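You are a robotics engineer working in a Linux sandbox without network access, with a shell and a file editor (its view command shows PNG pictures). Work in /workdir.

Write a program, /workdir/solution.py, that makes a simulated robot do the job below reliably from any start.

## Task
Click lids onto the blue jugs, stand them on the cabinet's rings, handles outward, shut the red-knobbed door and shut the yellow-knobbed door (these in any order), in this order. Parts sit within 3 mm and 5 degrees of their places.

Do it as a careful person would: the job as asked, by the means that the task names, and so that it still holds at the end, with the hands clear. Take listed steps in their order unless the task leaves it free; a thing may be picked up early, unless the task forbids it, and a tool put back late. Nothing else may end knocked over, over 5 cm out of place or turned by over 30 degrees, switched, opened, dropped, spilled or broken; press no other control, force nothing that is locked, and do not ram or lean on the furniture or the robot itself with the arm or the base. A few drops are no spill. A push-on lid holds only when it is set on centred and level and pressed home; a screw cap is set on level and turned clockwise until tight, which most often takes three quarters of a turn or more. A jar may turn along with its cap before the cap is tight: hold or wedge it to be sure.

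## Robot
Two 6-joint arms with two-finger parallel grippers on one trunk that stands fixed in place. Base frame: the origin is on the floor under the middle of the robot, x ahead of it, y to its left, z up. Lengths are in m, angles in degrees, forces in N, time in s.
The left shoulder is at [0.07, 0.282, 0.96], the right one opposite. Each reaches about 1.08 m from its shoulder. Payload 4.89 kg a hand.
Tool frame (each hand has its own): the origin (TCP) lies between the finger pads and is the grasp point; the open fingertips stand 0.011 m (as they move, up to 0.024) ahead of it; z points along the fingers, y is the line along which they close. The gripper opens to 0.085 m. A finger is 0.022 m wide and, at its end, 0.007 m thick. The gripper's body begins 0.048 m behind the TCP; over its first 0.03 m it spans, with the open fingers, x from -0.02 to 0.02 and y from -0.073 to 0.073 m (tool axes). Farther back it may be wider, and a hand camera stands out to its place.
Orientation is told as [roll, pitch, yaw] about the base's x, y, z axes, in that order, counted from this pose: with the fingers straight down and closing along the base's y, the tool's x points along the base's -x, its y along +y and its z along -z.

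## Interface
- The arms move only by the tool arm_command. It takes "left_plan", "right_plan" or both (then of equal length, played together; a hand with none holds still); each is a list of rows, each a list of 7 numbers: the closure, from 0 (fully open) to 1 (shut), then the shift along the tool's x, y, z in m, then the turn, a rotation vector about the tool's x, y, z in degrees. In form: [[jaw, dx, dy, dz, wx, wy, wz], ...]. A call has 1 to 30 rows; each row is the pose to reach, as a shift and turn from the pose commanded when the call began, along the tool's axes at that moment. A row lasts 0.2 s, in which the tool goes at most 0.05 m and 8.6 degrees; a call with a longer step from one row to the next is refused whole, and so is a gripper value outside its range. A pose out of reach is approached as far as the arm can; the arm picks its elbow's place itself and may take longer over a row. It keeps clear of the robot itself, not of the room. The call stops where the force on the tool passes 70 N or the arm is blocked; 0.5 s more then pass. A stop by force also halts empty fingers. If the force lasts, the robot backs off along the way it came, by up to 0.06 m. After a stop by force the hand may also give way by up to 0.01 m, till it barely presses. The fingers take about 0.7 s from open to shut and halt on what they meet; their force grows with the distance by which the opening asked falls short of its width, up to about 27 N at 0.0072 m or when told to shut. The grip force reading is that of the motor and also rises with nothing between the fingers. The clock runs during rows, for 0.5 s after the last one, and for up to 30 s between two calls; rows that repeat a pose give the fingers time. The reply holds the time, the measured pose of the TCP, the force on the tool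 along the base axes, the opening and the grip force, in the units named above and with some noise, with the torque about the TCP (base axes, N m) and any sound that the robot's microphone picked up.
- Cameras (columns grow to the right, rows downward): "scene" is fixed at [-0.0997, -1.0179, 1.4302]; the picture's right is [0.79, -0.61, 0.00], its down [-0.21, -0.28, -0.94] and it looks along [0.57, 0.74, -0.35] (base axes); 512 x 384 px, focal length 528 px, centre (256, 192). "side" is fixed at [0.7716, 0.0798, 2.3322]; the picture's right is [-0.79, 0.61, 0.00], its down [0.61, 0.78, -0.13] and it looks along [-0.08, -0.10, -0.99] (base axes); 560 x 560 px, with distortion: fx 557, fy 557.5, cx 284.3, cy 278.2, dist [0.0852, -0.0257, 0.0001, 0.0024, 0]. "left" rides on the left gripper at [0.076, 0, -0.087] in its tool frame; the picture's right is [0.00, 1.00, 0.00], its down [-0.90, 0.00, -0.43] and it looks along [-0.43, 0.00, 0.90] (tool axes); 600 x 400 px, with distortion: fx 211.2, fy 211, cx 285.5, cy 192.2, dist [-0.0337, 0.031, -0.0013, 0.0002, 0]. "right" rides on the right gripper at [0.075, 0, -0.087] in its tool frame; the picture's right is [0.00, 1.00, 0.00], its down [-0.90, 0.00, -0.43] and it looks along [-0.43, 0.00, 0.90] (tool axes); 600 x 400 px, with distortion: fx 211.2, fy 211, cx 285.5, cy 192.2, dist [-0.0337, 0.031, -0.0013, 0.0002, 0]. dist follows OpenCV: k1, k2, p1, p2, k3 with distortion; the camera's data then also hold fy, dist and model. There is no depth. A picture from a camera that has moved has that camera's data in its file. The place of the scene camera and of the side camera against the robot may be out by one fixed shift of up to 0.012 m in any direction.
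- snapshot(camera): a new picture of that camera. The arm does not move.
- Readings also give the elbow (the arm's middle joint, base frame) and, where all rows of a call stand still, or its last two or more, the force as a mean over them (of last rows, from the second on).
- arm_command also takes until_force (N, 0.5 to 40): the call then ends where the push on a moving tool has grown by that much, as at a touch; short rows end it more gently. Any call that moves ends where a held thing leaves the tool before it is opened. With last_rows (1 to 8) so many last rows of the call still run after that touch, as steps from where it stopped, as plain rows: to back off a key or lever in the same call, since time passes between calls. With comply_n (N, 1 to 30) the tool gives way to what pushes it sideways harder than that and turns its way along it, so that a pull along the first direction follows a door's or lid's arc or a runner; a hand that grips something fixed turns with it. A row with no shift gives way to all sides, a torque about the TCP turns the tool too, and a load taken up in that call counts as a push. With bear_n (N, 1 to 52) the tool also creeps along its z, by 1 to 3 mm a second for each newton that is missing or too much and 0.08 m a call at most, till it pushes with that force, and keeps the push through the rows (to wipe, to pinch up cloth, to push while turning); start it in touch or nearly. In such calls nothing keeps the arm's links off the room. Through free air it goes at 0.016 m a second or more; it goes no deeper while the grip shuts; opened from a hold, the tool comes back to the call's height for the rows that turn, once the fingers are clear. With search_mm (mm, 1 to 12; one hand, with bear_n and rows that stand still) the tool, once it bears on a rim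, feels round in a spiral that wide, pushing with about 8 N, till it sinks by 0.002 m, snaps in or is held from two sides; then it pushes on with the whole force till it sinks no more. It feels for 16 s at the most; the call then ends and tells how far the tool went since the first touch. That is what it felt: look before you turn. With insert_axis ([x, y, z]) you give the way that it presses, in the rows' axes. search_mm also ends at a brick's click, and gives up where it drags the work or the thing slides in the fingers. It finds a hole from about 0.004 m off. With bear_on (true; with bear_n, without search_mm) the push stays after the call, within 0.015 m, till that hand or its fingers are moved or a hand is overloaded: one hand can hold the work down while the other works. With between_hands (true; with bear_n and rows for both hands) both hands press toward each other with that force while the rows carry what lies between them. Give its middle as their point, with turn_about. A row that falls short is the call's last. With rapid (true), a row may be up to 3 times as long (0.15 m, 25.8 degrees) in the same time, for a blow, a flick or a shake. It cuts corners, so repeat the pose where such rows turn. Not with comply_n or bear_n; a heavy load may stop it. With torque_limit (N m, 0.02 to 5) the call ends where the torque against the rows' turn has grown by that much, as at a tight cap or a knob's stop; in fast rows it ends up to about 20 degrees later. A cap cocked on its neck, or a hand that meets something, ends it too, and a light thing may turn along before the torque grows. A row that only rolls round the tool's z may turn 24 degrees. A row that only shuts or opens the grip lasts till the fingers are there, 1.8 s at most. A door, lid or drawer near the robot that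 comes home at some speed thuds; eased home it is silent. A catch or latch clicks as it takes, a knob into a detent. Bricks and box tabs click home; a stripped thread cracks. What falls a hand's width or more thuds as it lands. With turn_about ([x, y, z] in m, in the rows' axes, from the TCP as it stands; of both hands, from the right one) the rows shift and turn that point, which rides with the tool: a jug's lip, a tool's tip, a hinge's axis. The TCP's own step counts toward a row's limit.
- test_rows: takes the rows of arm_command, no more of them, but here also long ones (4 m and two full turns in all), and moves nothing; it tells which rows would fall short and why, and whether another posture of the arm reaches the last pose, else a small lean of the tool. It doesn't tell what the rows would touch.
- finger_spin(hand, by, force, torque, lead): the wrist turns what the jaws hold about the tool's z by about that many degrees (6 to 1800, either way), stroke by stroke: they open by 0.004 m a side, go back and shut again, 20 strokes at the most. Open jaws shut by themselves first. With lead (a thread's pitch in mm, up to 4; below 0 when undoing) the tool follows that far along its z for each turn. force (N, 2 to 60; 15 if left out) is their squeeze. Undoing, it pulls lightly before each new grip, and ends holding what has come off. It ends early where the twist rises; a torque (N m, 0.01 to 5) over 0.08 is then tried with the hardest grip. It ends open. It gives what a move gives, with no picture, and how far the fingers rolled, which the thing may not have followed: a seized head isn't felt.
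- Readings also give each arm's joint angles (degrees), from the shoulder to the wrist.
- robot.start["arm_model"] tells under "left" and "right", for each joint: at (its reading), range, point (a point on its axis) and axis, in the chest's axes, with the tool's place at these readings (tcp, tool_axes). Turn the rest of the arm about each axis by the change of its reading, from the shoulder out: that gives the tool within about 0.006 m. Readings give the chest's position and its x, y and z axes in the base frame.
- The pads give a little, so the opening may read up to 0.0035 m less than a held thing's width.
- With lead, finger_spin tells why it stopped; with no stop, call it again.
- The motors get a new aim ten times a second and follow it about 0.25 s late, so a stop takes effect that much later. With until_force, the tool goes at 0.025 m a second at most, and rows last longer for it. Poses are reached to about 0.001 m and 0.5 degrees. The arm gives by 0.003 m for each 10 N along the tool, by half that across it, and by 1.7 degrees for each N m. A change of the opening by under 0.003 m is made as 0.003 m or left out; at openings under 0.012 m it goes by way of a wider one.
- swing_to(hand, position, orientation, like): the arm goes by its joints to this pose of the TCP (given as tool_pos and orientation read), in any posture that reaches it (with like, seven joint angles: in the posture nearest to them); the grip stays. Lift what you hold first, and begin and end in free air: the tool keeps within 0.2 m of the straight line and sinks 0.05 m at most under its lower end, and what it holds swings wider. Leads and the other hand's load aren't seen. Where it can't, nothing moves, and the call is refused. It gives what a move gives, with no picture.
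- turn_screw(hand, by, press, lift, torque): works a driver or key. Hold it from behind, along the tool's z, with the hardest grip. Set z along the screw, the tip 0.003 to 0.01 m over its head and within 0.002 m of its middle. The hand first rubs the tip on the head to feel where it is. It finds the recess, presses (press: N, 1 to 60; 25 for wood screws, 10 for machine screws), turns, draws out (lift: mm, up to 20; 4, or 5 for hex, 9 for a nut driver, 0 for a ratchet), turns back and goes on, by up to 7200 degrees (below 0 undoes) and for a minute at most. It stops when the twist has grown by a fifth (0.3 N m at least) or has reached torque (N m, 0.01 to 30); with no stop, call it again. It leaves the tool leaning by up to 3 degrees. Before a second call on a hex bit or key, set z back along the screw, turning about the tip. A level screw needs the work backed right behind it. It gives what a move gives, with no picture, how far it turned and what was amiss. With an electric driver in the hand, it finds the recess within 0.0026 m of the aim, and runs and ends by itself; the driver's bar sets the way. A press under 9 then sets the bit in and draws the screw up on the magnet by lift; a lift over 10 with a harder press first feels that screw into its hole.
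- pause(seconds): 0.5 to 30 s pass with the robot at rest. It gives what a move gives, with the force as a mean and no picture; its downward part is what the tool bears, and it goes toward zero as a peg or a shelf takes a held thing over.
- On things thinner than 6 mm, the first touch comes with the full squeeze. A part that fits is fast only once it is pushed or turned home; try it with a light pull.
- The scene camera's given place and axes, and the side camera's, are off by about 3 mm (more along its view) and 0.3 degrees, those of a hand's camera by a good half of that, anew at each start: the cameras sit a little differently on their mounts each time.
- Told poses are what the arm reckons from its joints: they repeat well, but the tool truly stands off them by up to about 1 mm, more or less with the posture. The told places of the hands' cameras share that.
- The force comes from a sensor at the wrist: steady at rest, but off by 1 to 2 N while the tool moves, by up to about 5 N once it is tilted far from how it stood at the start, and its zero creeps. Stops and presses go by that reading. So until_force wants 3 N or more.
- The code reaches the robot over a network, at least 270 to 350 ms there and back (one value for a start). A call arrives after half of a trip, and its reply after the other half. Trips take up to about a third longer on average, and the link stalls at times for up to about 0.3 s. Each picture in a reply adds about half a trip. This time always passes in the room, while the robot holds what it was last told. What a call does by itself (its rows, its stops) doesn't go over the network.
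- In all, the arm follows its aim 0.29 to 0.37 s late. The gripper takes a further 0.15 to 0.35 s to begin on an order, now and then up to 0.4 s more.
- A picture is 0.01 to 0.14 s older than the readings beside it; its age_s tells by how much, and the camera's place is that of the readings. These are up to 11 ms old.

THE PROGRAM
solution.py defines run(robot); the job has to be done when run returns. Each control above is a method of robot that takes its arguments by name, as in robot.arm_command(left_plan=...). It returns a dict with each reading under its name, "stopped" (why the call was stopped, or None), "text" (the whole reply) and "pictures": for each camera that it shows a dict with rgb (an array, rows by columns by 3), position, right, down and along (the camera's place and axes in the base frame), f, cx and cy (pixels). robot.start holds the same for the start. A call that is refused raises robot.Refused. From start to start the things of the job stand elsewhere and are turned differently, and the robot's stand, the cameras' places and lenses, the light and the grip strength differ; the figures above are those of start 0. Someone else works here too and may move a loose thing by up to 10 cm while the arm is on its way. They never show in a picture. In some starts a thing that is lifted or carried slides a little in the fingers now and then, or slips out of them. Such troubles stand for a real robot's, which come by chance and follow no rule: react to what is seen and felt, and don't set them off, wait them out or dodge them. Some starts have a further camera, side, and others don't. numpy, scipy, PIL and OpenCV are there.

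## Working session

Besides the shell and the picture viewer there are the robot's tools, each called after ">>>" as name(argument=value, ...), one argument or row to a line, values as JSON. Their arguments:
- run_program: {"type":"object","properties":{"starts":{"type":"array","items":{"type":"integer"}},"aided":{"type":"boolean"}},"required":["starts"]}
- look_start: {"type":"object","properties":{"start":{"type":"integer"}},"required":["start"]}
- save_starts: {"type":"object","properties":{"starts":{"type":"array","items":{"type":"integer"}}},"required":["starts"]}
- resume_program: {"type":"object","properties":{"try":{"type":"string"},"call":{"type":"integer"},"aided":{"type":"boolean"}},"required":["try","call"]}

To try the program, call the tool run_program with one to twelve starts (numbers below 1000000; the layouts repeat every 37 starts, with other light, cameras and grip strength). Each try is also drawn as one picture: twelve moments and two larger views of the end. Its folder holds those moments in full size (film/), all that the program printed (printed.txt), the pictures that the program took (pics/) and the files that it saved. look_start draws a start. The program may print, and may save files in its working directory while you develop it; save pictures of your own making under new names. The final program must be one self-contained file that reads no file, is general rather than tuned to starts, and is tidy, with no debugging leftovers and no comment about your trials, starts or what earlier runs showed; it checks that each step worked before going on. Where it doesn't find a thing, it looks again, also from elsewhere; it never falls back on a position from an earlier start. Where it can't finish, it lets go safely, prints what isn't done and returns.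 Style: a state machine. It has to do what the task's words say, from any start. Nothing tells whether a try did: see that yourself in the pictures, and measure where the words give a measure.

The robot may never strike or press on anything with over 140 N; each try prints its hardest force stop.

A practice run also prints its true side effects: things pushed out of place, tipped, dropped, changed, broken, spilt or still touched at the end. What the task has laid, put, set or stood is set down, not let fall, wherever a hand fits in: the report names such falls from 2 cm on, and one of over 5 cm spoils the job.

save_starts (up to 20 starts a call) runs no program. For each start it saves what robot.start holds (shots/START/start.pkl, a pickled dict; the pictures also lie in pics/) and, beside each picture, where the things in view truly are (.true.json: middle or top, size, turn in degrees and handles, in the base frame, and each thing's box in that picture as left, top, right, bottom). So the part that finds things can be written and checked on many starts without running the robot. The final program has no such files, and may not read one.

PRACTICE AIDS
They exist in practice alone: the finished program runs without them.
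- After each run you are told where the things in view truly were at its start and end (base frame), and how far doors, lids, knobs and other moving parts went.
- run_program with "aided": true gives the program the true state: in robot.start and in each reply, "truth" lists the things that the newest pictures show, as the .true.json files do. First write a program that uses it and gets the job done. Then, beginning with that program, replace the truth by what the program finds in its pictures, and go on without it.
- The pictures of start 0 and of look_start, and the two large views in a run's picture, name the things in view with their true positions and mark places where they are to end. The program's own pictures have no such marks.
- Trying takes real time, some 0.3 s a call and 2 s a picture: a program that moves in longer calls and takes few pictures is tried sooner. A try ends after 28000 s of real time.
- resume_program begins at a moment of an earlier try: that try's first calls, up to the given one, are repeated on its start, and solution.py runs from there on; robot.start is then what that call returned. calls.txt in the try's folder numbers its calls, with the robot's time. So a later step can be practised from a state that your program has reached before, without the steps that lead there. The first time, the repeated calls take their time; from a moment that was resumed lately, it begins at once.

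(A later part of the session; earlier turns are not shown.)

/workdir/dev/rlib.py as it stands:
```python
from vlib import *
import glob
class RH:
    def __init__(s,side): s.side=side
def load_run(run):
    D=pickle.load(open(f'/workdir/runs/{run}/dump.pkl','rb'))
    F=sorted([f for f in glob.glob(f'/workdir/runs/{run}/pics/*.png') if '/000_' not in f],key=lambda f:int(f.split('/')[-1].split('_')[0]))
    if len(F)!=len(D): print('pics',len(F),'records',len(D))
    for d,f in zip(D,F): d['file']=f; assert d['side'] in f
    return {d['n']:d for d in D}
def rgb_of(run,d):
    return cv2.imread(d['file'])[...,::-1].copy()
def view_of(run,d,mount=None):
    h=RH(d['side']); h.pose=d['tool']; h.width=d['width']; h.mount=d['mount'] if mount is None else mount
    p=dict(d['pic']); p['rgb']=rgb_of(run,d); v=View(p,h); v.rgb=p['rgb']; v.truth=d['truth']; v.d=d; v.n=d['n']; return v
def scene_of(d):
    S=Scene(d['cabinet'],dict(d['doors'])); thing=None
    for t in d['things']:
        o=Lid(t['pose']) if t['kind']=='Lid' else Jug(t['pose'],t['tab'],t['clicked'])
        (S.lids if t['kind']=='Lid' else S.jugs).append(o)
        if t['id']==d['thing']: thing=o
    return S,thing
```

```bash
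cd /workdir/dev; python3 summ.py 013 | cut -c1-170; sed -n '/APPROACH.*shelve/,$p' ../runs/013_start0/log.txt | grep -v "stop='touch'" | grep -vE "^ (take|carry|choose)|feel left [678]" | cut -c1-160 | head -90
```

```text
013_start0 END {'move': 11, 'seat': 1, 'trouble': 2} real=835 pecks 0 minsup [0.51, 0.52] slips 3 shelve: the left arm fell short of a pose | recover: the left arm fell s
    final [ 0.7 -4. ] -1deg [0.  0.2] -1deg [-0.1  1.6] -1deg
013_start16 END {'trouble': 1, 'move': 11, 'seat': 1} real=765 pecks 0 minsup [0.54, 0.54] slips 3 survey: a jug nearby has left its place | 
    final [1.9 2.2] -2deg [-0.3 -1.8] 0deg [-0.4  2.2] -1deg
013_start17 END {'trouble': 5} real=73 pecks 0 minsup [] slips 0 : there is no way for the left arm | recover: there is no way for the left arm | the hands are not clear:
013_start3 END {'move': 14, 'seat': 1, 'trouble': 5} real=818 pecks 0 minsup [0.05, 0.5] slips 9  the right arm was stopped: stopped in row 9 (right hand): the held thing
    #86 l stop='stopped in row 14 (left hand): the held thing left the tool; the commanded pose is now the measured one' F=[ 0.4 -0.1 -0.8] w=0.0000 ['heard: thud']
    #260 r stop='stopped in row 9 (right hand): the held thing left the tool; the commanded pose is now the measured one' F=[-0.1  0.7  0.1] w=0.0000 ['heard: thud']
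013_start32 END {'move': 15, 'trouble': 5, 'seat': 1, 'stuck': 1} real=1107 pecks 14 minsup [0.5, 0.52] slips 11 r way in | seat_lid: the lid does not go onto the jug | s
013_start35 END {'move': 12, 'seat': 1, 'trouble': 1} real=1513 pecks 0 minsup [0.71, 0.71] slips 0 approach: a jug nearby has left its place | Not done: 2 of 3 jugs with
    TIME CAP
APPROACH #188 t=450 real=500 right Jug shelve 65>65 (-0.11,-0.08)>(0.00,0.10)  c2.0
    locate #194 Jug n1 sup 0.90/0.90 cnt 203 moved [-0.2 -2.2  0. ] 0.8deg err [-0.  -2.6 -0.9] [-0.1 -2.7 -0.4] dyaw -0 tilt 0/0
    locate #197 Jug n2 sup 0.80/0.79 cnt 157 moved [-0.1  0.   0. ] 0.1deg err [-0.1 -2.6 -0.9] [-0.1 -2.7 -0.4] dyaw -0 tilt 0/0
    locate #200 Jug n1 sup 0.73/0.73 cnt 141 moved [0.2 1.7 0. ] 0.0deg err [ 0.1 -0.9 -0.9] [ 0.1 -1.1 -0.4] dyaw -0 tilt 0/0
    held #203 Jug sup 0.73 cnt 150 w 0.0232 moved [ 0.3  1.1 -0.1] 0.1deg err [-0.2 -1.9 -0.7] [-0.1 -1.  -0.1] dyaw 1 tilt 0/0
    held #205 Jug sup 0.71 cnt 151 w 0.0232 moved [ 5.1  4.8 -3.7] 1.7deg err [ 2.9  3.1 -4.4] [ 2.6  2.  -6.4] dyaw 1 tilt 1/1
 shelve #205 t=488 real=520 
    held #210 Jug sup 0.80 cnt 152 w 0.0232 moved [-0.1 -0.3 -0.4] 0.1deg err [ 3.3  3.3 -4.1] [ 2.6  1.5 -7.2] dyaw 1 tilt 3/0
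    ring seen off [-0.7 -0.1  0. ]
    lowered to -5.1
    held #215 Jug sup 0.83 cnt 151 w 0.0232 moved [3.9 4.2 1.1] 1.7deg err [ 3.7  3.1 -5.5] [ 3.9  2.6 -7.4] dyaw 0 tilt 1/1
    ring seen off [-0.6  0.  -0.1]
    lowered to -5.7
    held #219 Jug sup 0.76 cnt 147 w 0.0232 moved [1.2 1.3 3.4] 0.1deg err [ 3.6  3.  -3.3] [ 4.1  2.8 -3.9] dyaw 0 tilt 0/0
    ring seen off [-1.1 -0.2 -0.1]
    feel left 4.2
    lowered to -2.3
    locate #226 Jug n1 sup 0.68/0.68 cnt 152 moved [-0.4 -1.1  0. ] 0.0deg err [ 3.1  2.5 -1.5] [ 3.3  1.6 -1. ] dyaw 1 tilt 0/0
    off ring [-0.   0.3 -0.1] 0.0deg True
APPROACH #226 t=533 real=554 right Jug shelve 55>55 (-0.35,-0.07)>(-0.11,0.10)  c2.9
    locate #229 Jug n1 sup 0.93/0.93 cnt 207 moved [-0.  -0.5  0. ] 0.2deg err [-0.9 -1.7 -0.9] [-1.1 -0.9 -0.4] dyaw 0 tilt 0/0
    locate #233 Jug n2 sup 0.83/0.84 cnt 139 moved [ 0.1 -0.   0. ] 0.0deg err [-0.8 -1.7 -0.9] [-1.  -0.9 -0.4] dyaw 0 tilt 0/0
    locate #236 Jug n1 sup 0.83/0.83 cnt 122 moved [1.3 1.4 0. ] 0.0deg err [ 0.5 -0.3 -0.9] [ 0.3  0.5 -0.4] dyaw 0 tilt 0/0
    held #239 Jug sup 0.83 cnt 124 w 0.0228 moved [0.4 0.5 0.8] 0.3deg err [-1.3 -0.8  0.6] [-0.6  0.1  1.1] dyaw -0 tilt 0/0
    held #243 Jug sup 0.52 cnt 124 w 0.0228 moved [-0.8 -0.1 -0.9] 0.6deg err [-0.9 -0.9  0.2] [-1.4 -1.1 -1.4] dyaw -0 tilt 1/1
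 shelve #243 t=575 real=578 
    held #248 Jug sup 0.85 cnt 124 w 0.0228 moved [-0.1 -0.5 -0.6] 0.1deg err [-0.8 -1.  -0.1] [-0.6 -1.  -1.8] dyaw 0 tilt 1/0
    ring seen off [-0.8  0.7  0.2]
    lowered to 0.1
    locate #254 Jug n1 sup 0.85/0.85 cnt 139 moved [3.3 2.3 0. ] 0.0deg err [ 1.5  1.6 -1.2] [ 2.7  1.7 -0.7] dyaw 0 tilt 0/0
    off ring [-4.8  1.4  0.2] -0.1deg False
APPROACH #254 t=598 real=592 right Jug shelve 65>65 (-0.11,0.10)>(-0.11,0.10)  c2.9
    locate #257 Jug n1 sup 0.68/0.68 cnt 140 moved [-2.4 -4.9  0. ] 1.0deg err [-1.1 -3.1 -1.2] [-0.7 -2.2 -0.7] dyaw -1 tilt 0/0
    locate #260 Jug n2 sup 0.66/0.85 cnt 158 moved [-0.3  2.3  0. ] 1.3deg err [-1.1 -1.1 -1.2] [ 0.4 -1.3 -0.7] dyaw 0 tilt 0/0
    locate #263 Jug n1 sup 0.84/0.84 cnt 141 moved [1.1 1.9 0. ] 0.0deg err [ 0.1  0.8 -1.2] [ 1.5  0.6 -0.7] dyaw 0 tilt 0/0
    held #267 Jug sup 0.55 cnt 151 w 0.0232 moved [ 0.3  0.5 -0. ] 0.3deg err [ 0.4 -0.3  0.1] [ 1.1 -1.5 -0.8] dyaw 2 tilt 1/1
    held #269 Jug sup 0.56 cnt 152 w 0.0232 moved [ 0.5 -0.4 -0.1] 0.2deg err [-0.  -0.4 -0.2] [ 0.3 -1.3 -0.4] dyaw 1 tilt 1/0
 shelve #269 t=629 real=611 
    held #274 Jug sup 0.86 cnt 150 w 0.0232 moved [-1.9 -0.4 -0.5] 1.8deg err [0.8 0.1 0.3] [ 1.7 -0.4  0.9] dyaw 1 tilt 1/2
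    ring seen off [-0.8  0.3  0.1]
    lowered to 1.0
    locate #281 Jug n1 sup 0.83/0.83 cnt 156 moved [1.7 2.3 0. ] 0.0deg err [ 2.6  1.8 -1.3] [ 3.7  2.  -0.8] dyaw 1 tilt 0/0
    off ring [-3.6 -0.2  0.1] -0.1deg True
APPROACH #281 t=655 real=629 right Jug tab 0>0 (0.37,-0.12)>(0.11,-0.09)  c4.1
    locate #286 Jug n1 sup 0.88/0.88 cnt 205 moved [-0.2 -2.9  0. ] 0.1deg err [-0.6 -2.8 -0.9] [-0.4 -2.6 -0.4] dyaw 0 tilt 0/0
    locate #288 Jug n2 sup 0.87/0.87 cnt 182 moved [-0.1  0.1  0. ] 0.1deg err [-0.6 -2.6 -0.9] [-0.3 -2.5 -0.4] dyaw 0 tilt 0/0
    locate #291 Jug n1 sup 0.83/0.83 cnt 203 moved [ 0.1 -0.   0. ] 0.1deg err [-0.5 -2.7 -0.9] [-0.1 -2.4 -0.4] dyaw 0 tilt 0/0
    held #294 Jug sup 0.85 cnt 196 w 0.0120 moved [-0.9 -0.3 -0.7] 0.3deg err [-0.8 -2.9 -0.6] [-0.2 -2.6 -1.1] dyaw 1 tilt 0/0
    held #298 Jug sup 0.82 cnt 200 w 0.0120 moved [ 0.6 -0.1  0.1] 0.1deg err [-1.3 -1.5 -0.4] [-1.7 -0.8 -0.9] dyaw 0 tilt 0/0
 set_down #298 t=691 real=652 
    lowered to -0.3
    locate #305 Jug n1 sup 0.85/0.85 cnt 183 moved [ 2.4 -1.8  0. ] 0.4deg err [-1.3 -1.9 -0.9] [-1.4 -1.4 -0.4] dyaw -0 tilt 0/0
APPROACH #305 t=704 real=661 left Jug shelve 65>65 (0.12,-0.08)>(0.11,0.09)  c2.3
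    locate #310 Jug n1 sup 0.87/0.87 cnt 208 moved [0.2 0.4 0. ] 0.0deg err [-1.1 -1.5 -0.9] [-1.2 -1.1 -0.4] dyaw -0 tilt 0/0
    locate #313 Jug n2 sup 0.74/0.63 cnt 161 moved [-0.3  0.1  0. ] 0.3deg err [-1.3 -1.4 -0.9] [-1.2 -1.3 -0.4] dyaw -0 tilt 0/0
    locate #316 Jug n1 sup 0.57/0.57 cnt 143 moved [-0.3  0.9  0. ] 0.0deg err [-1.6 -0.5 -0.9] [-1.5 -0.3 -0.4] dyaw -0 tilt 0/0
    held #319 Jug sup 0.51 cnt 151 w 0.0232 moved [0.  0.5 0.5] 0.2deg err [-1.5 -0.2 -0. ] [-2.1 -0.5  0.1] dyaw -1 tilt 0/0
    held #321 Jug sup 0.54 cnt 149 w 0.0232 moved [-0.   0.1 -0.1] 0.1deg err [-1.4 -0.4 -0.5] [-2.   0.3 -0.3] dyaw -1 tilt 0/0
 shelve #321 t=739 real=678 
    held #326 Jug sup 0.88 cnt 151 w 0.0232 moved [-0.5 -0.8 -0.8] 0.2deg err [-0.8 -0.2 -0.1] [-1.5 -0.2 -1.8] dyaw -1 tilt 1/0
    ring seen off [ 0.2 -1.3 -0.1]
    lowered to 0.5
TROUBLE shelve the left arm fell short of a pose
 recover #332 t=763 real=694 
    feel left 49.2
TROUBLE recover the left arm fell short of a pose
 recover #336 t=770 real=696 
    feel left 48.8
 survey #339 t=778 real=700 
    door red 111.94572538627406 [112.0]
    door yellow 110.5453886106652 [112.0]
  stock from 8 views; doors {'red': 111.94572538627406, 'yellow': 110.5453886106652} cabinet [744.9  86.6 721.6] -44.9 [([0.614, 0.216, 0.722], 112.0), ([0.874,
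     Jug [-113.    93.5    9.6] kept 174.63378257795682 True err [-1.5 -1.3 -1.3] [-1.1 -0.4 -0.8] dyaw 0 tilt 0/0
     Jug [ 0.7 89.5  9.4] kept -148.2776581122084 True err [-0.7 -1.6 -1.5] [-0.9 -2.1 -1. ] dyaw 1 tilt 0/0
     Jug [112.5  96.9   9.9] kept -5.126388264586097 True err [ 0.1 -1.2 -1. ] [ 0.1 -1.  -1. ] dyaw -0 tilt 0/0
APPROACH #359 t=818 real=731 right Jug shelve 65>65 (0.11,0.10)>(0.11,0.09)  c2.8
    locate #362 Jug n1 sup 0.80/0.80 cnt 130 moved [-1.2  0.5  0. ] 0.6deg err [-1.  -0.9 -1. ] [-0.6 -1.1 -1. ] dyaw 0 tilt 0/0
    locate #366 Jug n2 sup 0.76/0.84 cnt 159 moved [0.4 0.3 0. ] 0.3deg err [-0.5 -0.6 -1. ] [ 0.1 -1.1 -1. ] dyaw 0 tilt 0/0
    locate #369 Jug n1 sup 0.84/0.84 cnt 141 moved [0.7 0.7 0. ] 0.0deg err [ 0.1  0.1 -1. ] [ 0.7 -0.4 -1. ] dyaw 0 tilt 0/0
    held #373 Jug sup 0.55 cnt 150 w 0.0232 moved [0.2 0.4 0.1] 0.6deg err [-0.4 -0.7 -0.1] [ 1.1 -1.  -1. ] dyaw 1 tilt 0/0
    held #375 Jug sup 0.55 cnt 150 w 0.0232 moved [ 0.   0.1 -0.1] 0.0deg err [-0.4 -0.6 -0. ] [ 0.8 -1.6 -0.8] dyaw 0 tilt 1/0
 shelve #375 t=858 real=756 
    held #380 Jug sup 0.81 cnt 151 w 0.0232 moved [ 0.2 -0.2 -0.3] 0.2deg err [-0.  -0.3 -0.8] [ 0.2 -1.3 -1.5] dyaw 0 tilt 1/0
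    ring seen off [-0.6 -0.8  0. ]
    lowered to 0.6
    locate #385 Jug n1 sup 0.84/0.84 cnt 158 moved [0.6 0.2 0. ] 0.0deg err [ 0.  -0.4 -1.3] [ 2.3 -1.4 -0.8] dyaw 1 tilt 0/0
    off ring [-1.2 -0.6  0. ] 0.1deg True
 inspect #385 t=880 real=772 
    locate #394 Jug n2 sup 0.68/0.70 cnt 164 moved [ 1.7 -0.2  0. ] 0.7deg err [ 0.  -1.3 -1.3] [-0.1  0.1 -0.8] dyaw -1 tilt 0/0
    off ring [0.5 0.8 0.1] -1.8deg True
```

```bash
cd /workdir/dev; ls; wc -l p*.py devlog.py
```

```text
aided1.py
base.py
cam.py
collect.py
common.py
dev.sh
devlog.py
exp1.py
exp2.py
exp3.py
exp4.py
lib.py
m_scene.png
m_side.png
mk.sh
o1.txt
o2.txt
offplan.py
p1_geometry.py
p2_world.py
p3_plans.py
p4_hands.py
p5_vision.py
p6_things.py
p7_job.py
pics.py
q.py
q2.py
q3.py
rlib.py
show.py
summ.py
t.png
truth.py
view.py
vlib.py
zoom.py
   162 p1_geometry.py
   423 p2_world.py
   387 p3_plans.py
   115 p4_hands.py
   257 p5_vision.py
   242 p6_things.py
   406 p7_job.py
    11 pics.py
    91 devlog.py
  2094 total
```

```bash
cd /workdir/dev; cat p7_job.py
```

```text
# ------------------------------------------------------------------------------- the state machine


class Job:
    """Each state is a method that returns the next state; any Trouble leads to recover."""

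    JUGS = len(RING_SPOTS)
    MOST_TROUBLES = 16
    MOST_MOVES = 36
    SEEN = 0.33  # the least support of a fit that counts as seeing the thing
    GONE = 0.25
    AJAR = 6.0
    AREAS = ((0.08, -0.11), (0.30, 0.05), (0.45, -0.05), (0.6, 0.03))
    SEAT_OFFSETS = np.r_[np.zeros((1, 3)), circle(0.0016, 0.0, 6)[[0, 3, 1, 4, 2, 5]]]

    def __init__(self, robot):
        readings = dict(robot.start)
        chest = shift(*readings['chest position'])
        chest[:3, :3] = np.transpose(readings['chest axes'])
        self.hands = [Hand(robot, side, readings, chest) for side in ('left', 'right')]
        self.scene = Scene()
        self.planner = Planner(self.scene, self.hands, trunk_solids(chest, [hand.kinematics for hand in self.hands]))
        self.move = None
        self.calibrated = False
        self.shut = set()
        self.tries = Counter()

    def run(self):
        state = self.find_cabinet
        while state is not None:
            try:
                state = state()
            except Trouble as trouble:
                print(f'{state.__name__}: {trouble}')
                self.tries['trouble'] += 1
                state = self.recover if self.tries['trouble'] < self.MOST_TROUBLES else self.finish

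    # ----- steps that several states share

    def reach(self, hand, goal):
        """Parks the other hand and takes this one to the goal; False if there is no way to it."""
        for other in self.hands:
            if other is not hand and gap(other.pose, other.park)[0] > 0.01:
                if not other.follow(self.planner.route(other, other.park)):
                    raise Trouble(f'the {other.side} arm has no way out')
        return hand.follow(self.planner.route(hand, goal))

    def travel(self, hand, goal):
        if not self.reach(hand, goal):
            raise Trouble(f'there is no way for the {hand.side} arm')

    def look(self, hand):
        """A new view, in which the things that are not being handled have to be where they were."""
        view = hand.look()
        handled = () if self.move is None else (self.move.thing, self.move.onto)
        arms = [solid for other in self.hands if other is not hand for solid in other.kinematics.solids(other.pose)]
        for thing in self.scene.jugs + self.scene.lids:
            if thing not in handled and np.linalg.norm(thing.middle - view.camera[:3, 3]) < 0.5:
                found = fit_resting([view], thing, self.scene.screens((thing,)) + arms, NEAR)
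                if found.count > 50 and found.support < self.GONE:
                    thing.missed = True
                    raise Trouble(f'a {type(thing).__name__.lower()} nearby has left its place')
        return view

    def look_from(self, hand, poses):
        """The view from the first of the poses that the hand gets to, in a list; empty if it gets to none."""
        return [self.look(hand)] if any(self.reach(hand, pose) for pose in poses[:4]) else []

    def locate(self, thing, views):
        """Measures where a resting thing is; the newest view has to show it."""
        screens = self.scene.screens((thing,))
        before, thing.pose = thing.pose, fit_again(views, thing, screens).pose
        if fit_resting(views[-1:], thing, screens, NARROW).support < self.SEEN:
            thing.pose, thing.missed = before, True
            raise Trouble(f'a {type(thing).__name__.lower()} is not where it was')

    def read_doors(self, views):
        for colour in DOOR_SIDE:
            angle = door_angle(views, self.scene, colour)
            if angle is not None and (angle > self.AJAR or colour not in self.shut):
                self.scene.doors[colour] = angle
                self.shut.discard(colour)

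    def check_hold(self):
        """Measures how the load lies in the fingers; returns the view."""
        hand, thing = self.move.hand, self.move.thing
        if hand.width < self.move.grasp.width - 0.006:
            raise Trouble('the fingers are empty')
        view = self.look(hand)
        found = fit_held(view, thing, self.scene.screens((thing,)))
        if found.support < self.SEEN:
            raise Trouble('the load is not seen in the fingers')
        thing.pose, hand.held = found.pose, inverse(hand.pose) @ found.pose
        return view

    def true_grasp(self):
        return replace(self.move.grasp, tool=inverse(self.move.hand.held))

    def lower(self, pose):
        """Lets the load down toward a pose until it is borne; returns how far above the pose that is."""
        hand = self.move.hand
        hand.go(hand.holding(shift(z=0.012) @ pose), 0.08, tolerance=0.0006)
        hand.feel(hand.holding(shift(z=-0.007) @ pose), 3.5, 0.0012)
        return hand.load.pose[2, 3] - pose[2, 3]

    def let_go(self):
        """Opens the fingers and draws the hand back."""
        hand = self.move.hand
        hand.load = None
        hand.grip(self.move.grasp.opening)
        hand.go(hand.aim @ shift(z=-Planner.WAY_IN), 0.1)

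    def on_ring(self, jug):
        """Whether a jug is to be left as it stands: squarely on a ring, or near it after many tries."""
        off = inverse(self.scene.nearest_ring(jug)) @ jug.pose
        distance, angle = np.hypot(*off[:2, 3]), abs(heading_of(off[:3, 0]))
        if distance < 0.004 and angle < 4.5:
            return True
        if jug.failures['ring'] < 3 or distance > 0.012 or angle > 15.0:
            return False
        print(f'A jug seems to stand {1000 * distance:.0f} mm and {angle:.0f} degrees off its place.')
        return True

    # ----- states

    def find_cabinet(self):
        for heading, lean in ((-15.0, 28.0), (15.0, 20.0), (-45.0, 20.0), (-15.0, 40.0)):
            views = []
            for hand in self.hands:
                hand.grip(0.0)
                views += self.look_from(hand, [hand_pose((0.52, 0.24 * hand.outward, 1.2), heading * hand.outward, lean)])
            self.scene.cabinet = find_cabinet(views) if views else None
            if self.scene.cabinet is not None:
                self.read_doors(views)
                return self.survey
        return self.finish

    def survey(self):
        """Looks over the table from above, from further sides as long as a jug or a lid is missing."""
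        scene, views = self.scene, []
        remembered = scene.jugs + scene.lids
        scene.jugs, scene.lids, scene.surveyed = [], [], False
        rings = np.concatenate([apply(scene.ring(index), circle(0.045, 0.0, 6)) for index in range(self.JUGS)])
        inward = heading_of(scene.cabinet[:3, 1])
        for swing, tilt, spread in ((0.0, 34.0, 1.0), (60.0, 20.0, 1.15), (-60.0, 45.0, 0.85)):
            for hand in self.hands:
                hand.grip(0.0)
                sights = [] if self.calibrated else [(rings, 0.47, 64.0, inward), (rings, 0.42, 34.0, 70.0),
                                                     (rings, 0.42, 34.0, -70.0)]
                for x, y in self.AREAS:
                    area = np.r_[circle(0.07, 0.02, 6), circle(0.07, 0.1, 6)] + (-hand.outward * spread * x, y, 0.0)
                    sights.append((apply(scene.cabinet, area), 0.43, tilt, inward + swing))
                for sight in sights:
                    views += self.look_from(hand, self.planner.viewpoints(hand, *sight))
            if not self.calibrated:
                self.calibrated = calibrate(views, scene, self.hands).support > self.SEEN
            self.read_doors(views)
            take_stock(views, scene, remembered)
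            if len(scene.jugs) >= self.JUGS and len(scene.lids) >= sum(not jug.clicked for jug in scene.jugs):
                break
        scene.surveyed = True
        return self.choose

    def choose(self):
        if sum(jug.placed for jug in self.scene.jugs) == self.JUGS:
            return self.inspect
        self.tries['move'] += 1
        self.move = self.planner.next_move() if self.tries['move'] <= self.MOST_MOVES else None
        if self.move is not None:
            return self.approach
        self.tries['stuck'] += 1
        if self.tries['stuck'] > 2:
            return self.finish
        raise Trouble('no move is left that would help')

    def approach(self):
        """Finds the thing anew, from above and then from where the fingers start in."""
        hand, thing, grasp = self.move.hand, self.move.thing, self.move.grasp
        back = grasp.tool @ shift(z=-Planner.WAY_IN)
        hand.grip(grasp.opening)
        views = self.look_from(hand, self.planner.viewpoints(
            hand, thing.middle + circle(0.045, 0.0, 8), 0.27, 14.0, near=thing.pose @ back, without=(thing,)))
        if views:
            self.locate(thing, views)
        self.travel(hand, thing.pose @ back)
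        self.locate(thing, views + [self.look(hand)])
        hand.go(thing.pose @ back, 0.1)
        return self.take

    def take(self):
        hand, thing, grasp = self.move.hand, self.move.thing, self.move.grasp
        expected = thing.pose
        if hand.feel(expected @ grasp.tool, 6.0) > 0.008:
            raise Trouble('the fingers met something on their way in')
        self.locate(thing, [self.look(hand)])
        if gap(thing.pose, expected)[0] > 0.006:
            raise Trouble('the thing has moved from between the fingers')
        thing.pose = expected
        hand.grip(0.0)
        if grasp.kind == 'tab' and hand.width > (TAB_WIDTH + TAB_LENGTH) / 2:
            self.let_go()
            thing.turn_tab(90.0)
            return self.choose
        if abs(hand.width - grasp.width) > 0.006:
            raise Trouble('the fingers did not close on the thing')
        hand.load, hand.held = thing, inverse(hand.pose) @ expected
        thing.left.append(expected)
        for pose in self.planner.way_out(expected):
            hand.go(hand.holding(pose), 0.07)
        self.check_hold()
        return self.carry

    def carry(self):
        hand, thing, target, onto = self.move.hand, self.move.thing, self.move.target, self.move.onto
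        self.travel(hand, hand.holding(self.planner.way_out(target)[-1]))
        self.check_hold()
        if self.planner.prices(hand, thing, [self.true_grasp()], target, (onto,))[0, 0] == np.inf:
            raise Trouble('the load has swung too far in the fingers')
        if onto is not None:
            self.tries['seat'] = 0
            return self.seat_lid
        return self.shelve if self.scene.inside(target[:3, 3]) else self.set_down

    def set_down(self):
        hand, thing = self.move.hand, self.move.thing
        self.lower(self.move.target)
        self.let_go()
        thing.pose = self.move.target
        self.locate(thing, [self.look(hand)])
        return self.choose

    def seat_lid(self):
        """Finds the jug's mouth past the lid and lets the lid down into it, a little aside where it meets the rim."""
        hand, jug, heading = self.move.hand, self.move.onto, heading_of(self.move.target[:3, 0])
        self.tries['seat'] += 1
        if self.tries['seat'] > 3:
            jug.failures[hand, 'seat'] += 1
            raise Trouble('the lid does not go onto the jug')

        def over_seat(height, aside=(0.0, 0.0, 0.0)):
            return hand.holding(standing(*jug.pose[:3, 3] + (LID_SEAT + height) * Z, heading) @ shift(*aside))

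        mouth_points = apply(jug.pose, circle(JUG_RIM_RADIUS, JUG_HEIGHT, 16))
        views = self.look_from(hand, self.planner.past_load(self.check_hold(), mouth_points))
        if views:
            self.locate(jug, views)
        self.travel(hand, over_seat(Planner.SEAT_LIFT))
        self.locate(jug, views + [self.check_hold()])
        if not self.scene.steady(jug):
            raise Trouble('the jug stands too near an edge')
        for aside in self.SEAT_OFFSETS:
            hand.go(over_seat(0.026, aside), 0.05, tolerance=0.0007)
            if hand.feel(over_seat(-0.004, aside), 4.0, 0.0015) < 0.015:
                return self.press_lid
        hand.go(over_seat(Planner.SEAT_LIFT), 0.06)
        return self.seat_lid

    def press_lid(self):
        """Presses the lid home; without a snap, a lift tells whether it holds."""
        hand, lid, jug = self.move.hand, self.move.thing, self.move.onto
        snapped = hand.press_down('snap', 36.0)
        seated = hand.aim
        lidded = replace(jug, tab=wrap(heading_of(lid.pose[:3, 0]) - heading_of(jug.pose[:3, 0])))
        if not snapped:
            hand.go(shift(z=Planner.SEAT_LIFT) @ seated, 0.06)
            views, screens = [self.look(hand)], self.scene.screens((jug,))
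            lifted = replace(lidded, pose=shift(z=Planner.SEAT_LIFT) @ jug.pose)
            if fit_resting(views, jug, screens).support > fit_resting(views, lifted, screens).support:
                return self.seat_lid
            hand.feel(seated, 4.0, 0.002)
        jug.tab, jug.clicked = lidded.tab, True
        self.scene.lids.remove(lid)
        self.let_go()
        self.locate(jug, [self.look(hand)])
        return self.choose

    def shelve(self):
        """Takes the jug into the cabinet and stands it on its ring as the camera sees that."""
        hand, jug, ring = self.move.hand, self.move.thing, self.move.target
        raised = self.planner.way_out(ring)[0]
        hand.go(hand.holding(self.planner.way_out(ring)[-1]), 0.08)
        if hand.feel(hand.holding(raised), 6.0) > 0.008:
            raise Trouble('the jug met something on its way into the cabinet')
        height = 0.0
        for _ in range(3):
            hand.go(hand.holding(raised), 0.06)
            before = jug.pose
            view = self.check_hold()
            ring = ring_as_seen(view, self.scene, self.move.target)
            if gap(jug.pose, before)[0] < 0.0015:
                # It has not slipped, so the height of its touch tells where on the camera's ray its foot is.
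                ray = apply(jug.pose, JUG_FOOT_RADIUS * X) - view.camera[:3, 3]
                hand.held = inverse(hand.pose) @ shift(*-height * ray / ray[2]) @ jug.pose
            height = self.lower(ring)
            if abs(height) < 0.0012:
                break
        self.let_go()
        jug.pose = ring
        self.locate(jug, [self.look(hand)])
        jug.failures['ring'] += 1
        jug.placed = self.on_ring(jug)
        return self.choose

    def inspect(self):
        """Makes sure from above, before the doors are shut, that every jug stands on its ring."""
        scene, views = self.scene, []
        self.move = None
        tops = np.concatenate([apply(jug.pose, [(r, 0.0, JUG_HEIGHT) for r in (-0.04, 0.08)]) for jug in scene.jugs])
        for hand in self.hands:
            hand.grip(0.0)
            views += self.look_from(hand, self.planner.viewpoints(hand, tops, 0.28, 0.0, without=scene.jugs))
        for jug in scene.jugs if views else ():
            self.locate(jug, views)
            jug.placed = self.on_ring(jug)
        return self.shut_door if all(jug.placed for jug in scene.jugs) else self.choose

    def shut_door(self):
        """Eases the next door shut with the fingertips, until they feel it home."""
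        scene = self.scene
        colour = next((colour for colour in DOOR_SIDE if colour not in self.shut), None)
        if colour is None:
            return self.finish
        for hand, poses in self.planner.door_sweeps(colour)[:6]:
            hand.grip(0.0)
            if self.reach(hand, shift(z=0.06) @ poses[0]):
                break
        else:
            raise Trouble(f'the {colour}-knobbed door is out of reach')
        if hand.feel(poses[0], 5.0) > 0.008:
            raise Trouble(f'the fingers met something beside the {colour}-knobbed door')
        outward = scene.door_frame(colour, 0.0)[:3, 1]
        if not hand.send(poses[1:], until_force=12.0):
            hand.feel(shift(*-0.014 * outward) @ poses[-1], 5.0, 0.0015)
        fingers = finger_spheres(0.0)
        ajar = clearance_of(apply(hand.pose[None], fingers[:, :3]), fingers[:, 3], scene.door_solids(colour, 0.0))[0]
        hand.go(shift(*0.02 * outward) @ hand.aim, 0.06)
        hand.go(shift(z=0.06) @ hand.aim, 0.1)
        if ajar > 0.004:
            raise Trouble(f'the {colour}-knobbed door did not go home')
        scene.doors[colour] = 0.0
        knob = apply(scene.door_frame(colour), KNOB) + circle(0.02, 0.0, 4)
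        self.shut.add(colour)
        self.read_doors(self.look_from(hand, self.planner.viewpoints(
            hand, knob, 0.27, 28.0, heading_of(scene.cabinet[:3, 1]), hand.aim, (colour,))))
        if colour not in self.shut:
            raise Trouble(f'the {colour}-knobbed door has come open again')
        return self.shut_door

    def free_hands(self):
        """Sets down what a hand still holds and takes both hands out of the work."""
        for hand in self.hands:
            if hand.load is not None and hand.width > self.move.grasp.width - 0.006:
                self.back_off(hand)
                refuge = self.planner.refuge(hand, self.true_grasp())
                if refuge is None:
                    hand.feel(shift(z=-0.3) @ hand.aim, 4.0)
                else:
                    *inner, outer = self.planner.way_out(refuge.target)
                    self.travel(hand, hand.holding(outer))
                    for pose in inner:
                        hand.feel(hand.holding(pose), 6.0)
                    self.lower(refuge.target)
                self.let_go()
            hand.load = None
            if self.move is not None and self.move.hand is hand:
                hand.grip(self.move.grasp.opening)
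            self.back_off(hand)
        self.travel(self.hands[0], self.hands[0].park)

    def back_off(self, hand):
        for _ in range(4):
            pose = self.planner.way_back(hand)
            if pose is None:
                break
            hand.feel(pose, 10.0)

    def recover(self):
        if self.scene.cabinet is None:
            return self.find_cabinet
        if self.move is not None:
            self.move.thing.failures[self.move.hand, self.move.grasp.kind] += 1
        self.free_hands()
        self.move = None
        return self.survey

    def finish(self):
        """Leaves the hands empty and clear, and tells what is not done."""
        try:
            if self.scene.cabinet is not None:
                self.free_hands()
        except Trouble as trouble:
            print(f'the hands are not clear: {trouble}')
        jugs = self.scene.jugs
        for count, what in ((sum(jug.clicked for jug in jugs), 'without a lid'),
                            (sum(jug.placed for jug in jugs), 'not on a ring')):
            if count < self.JUGS:
                print(f'Not done: {self.JUGS - count} of {self.JUGS} jugs {what}.')
        for colour in DOOR_SIDE:
            if colour not in self.shut:
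                print(f'Not done: the {colour}-knobbed door is not shut.')


def run(robot):
    Job(robot).run()
```

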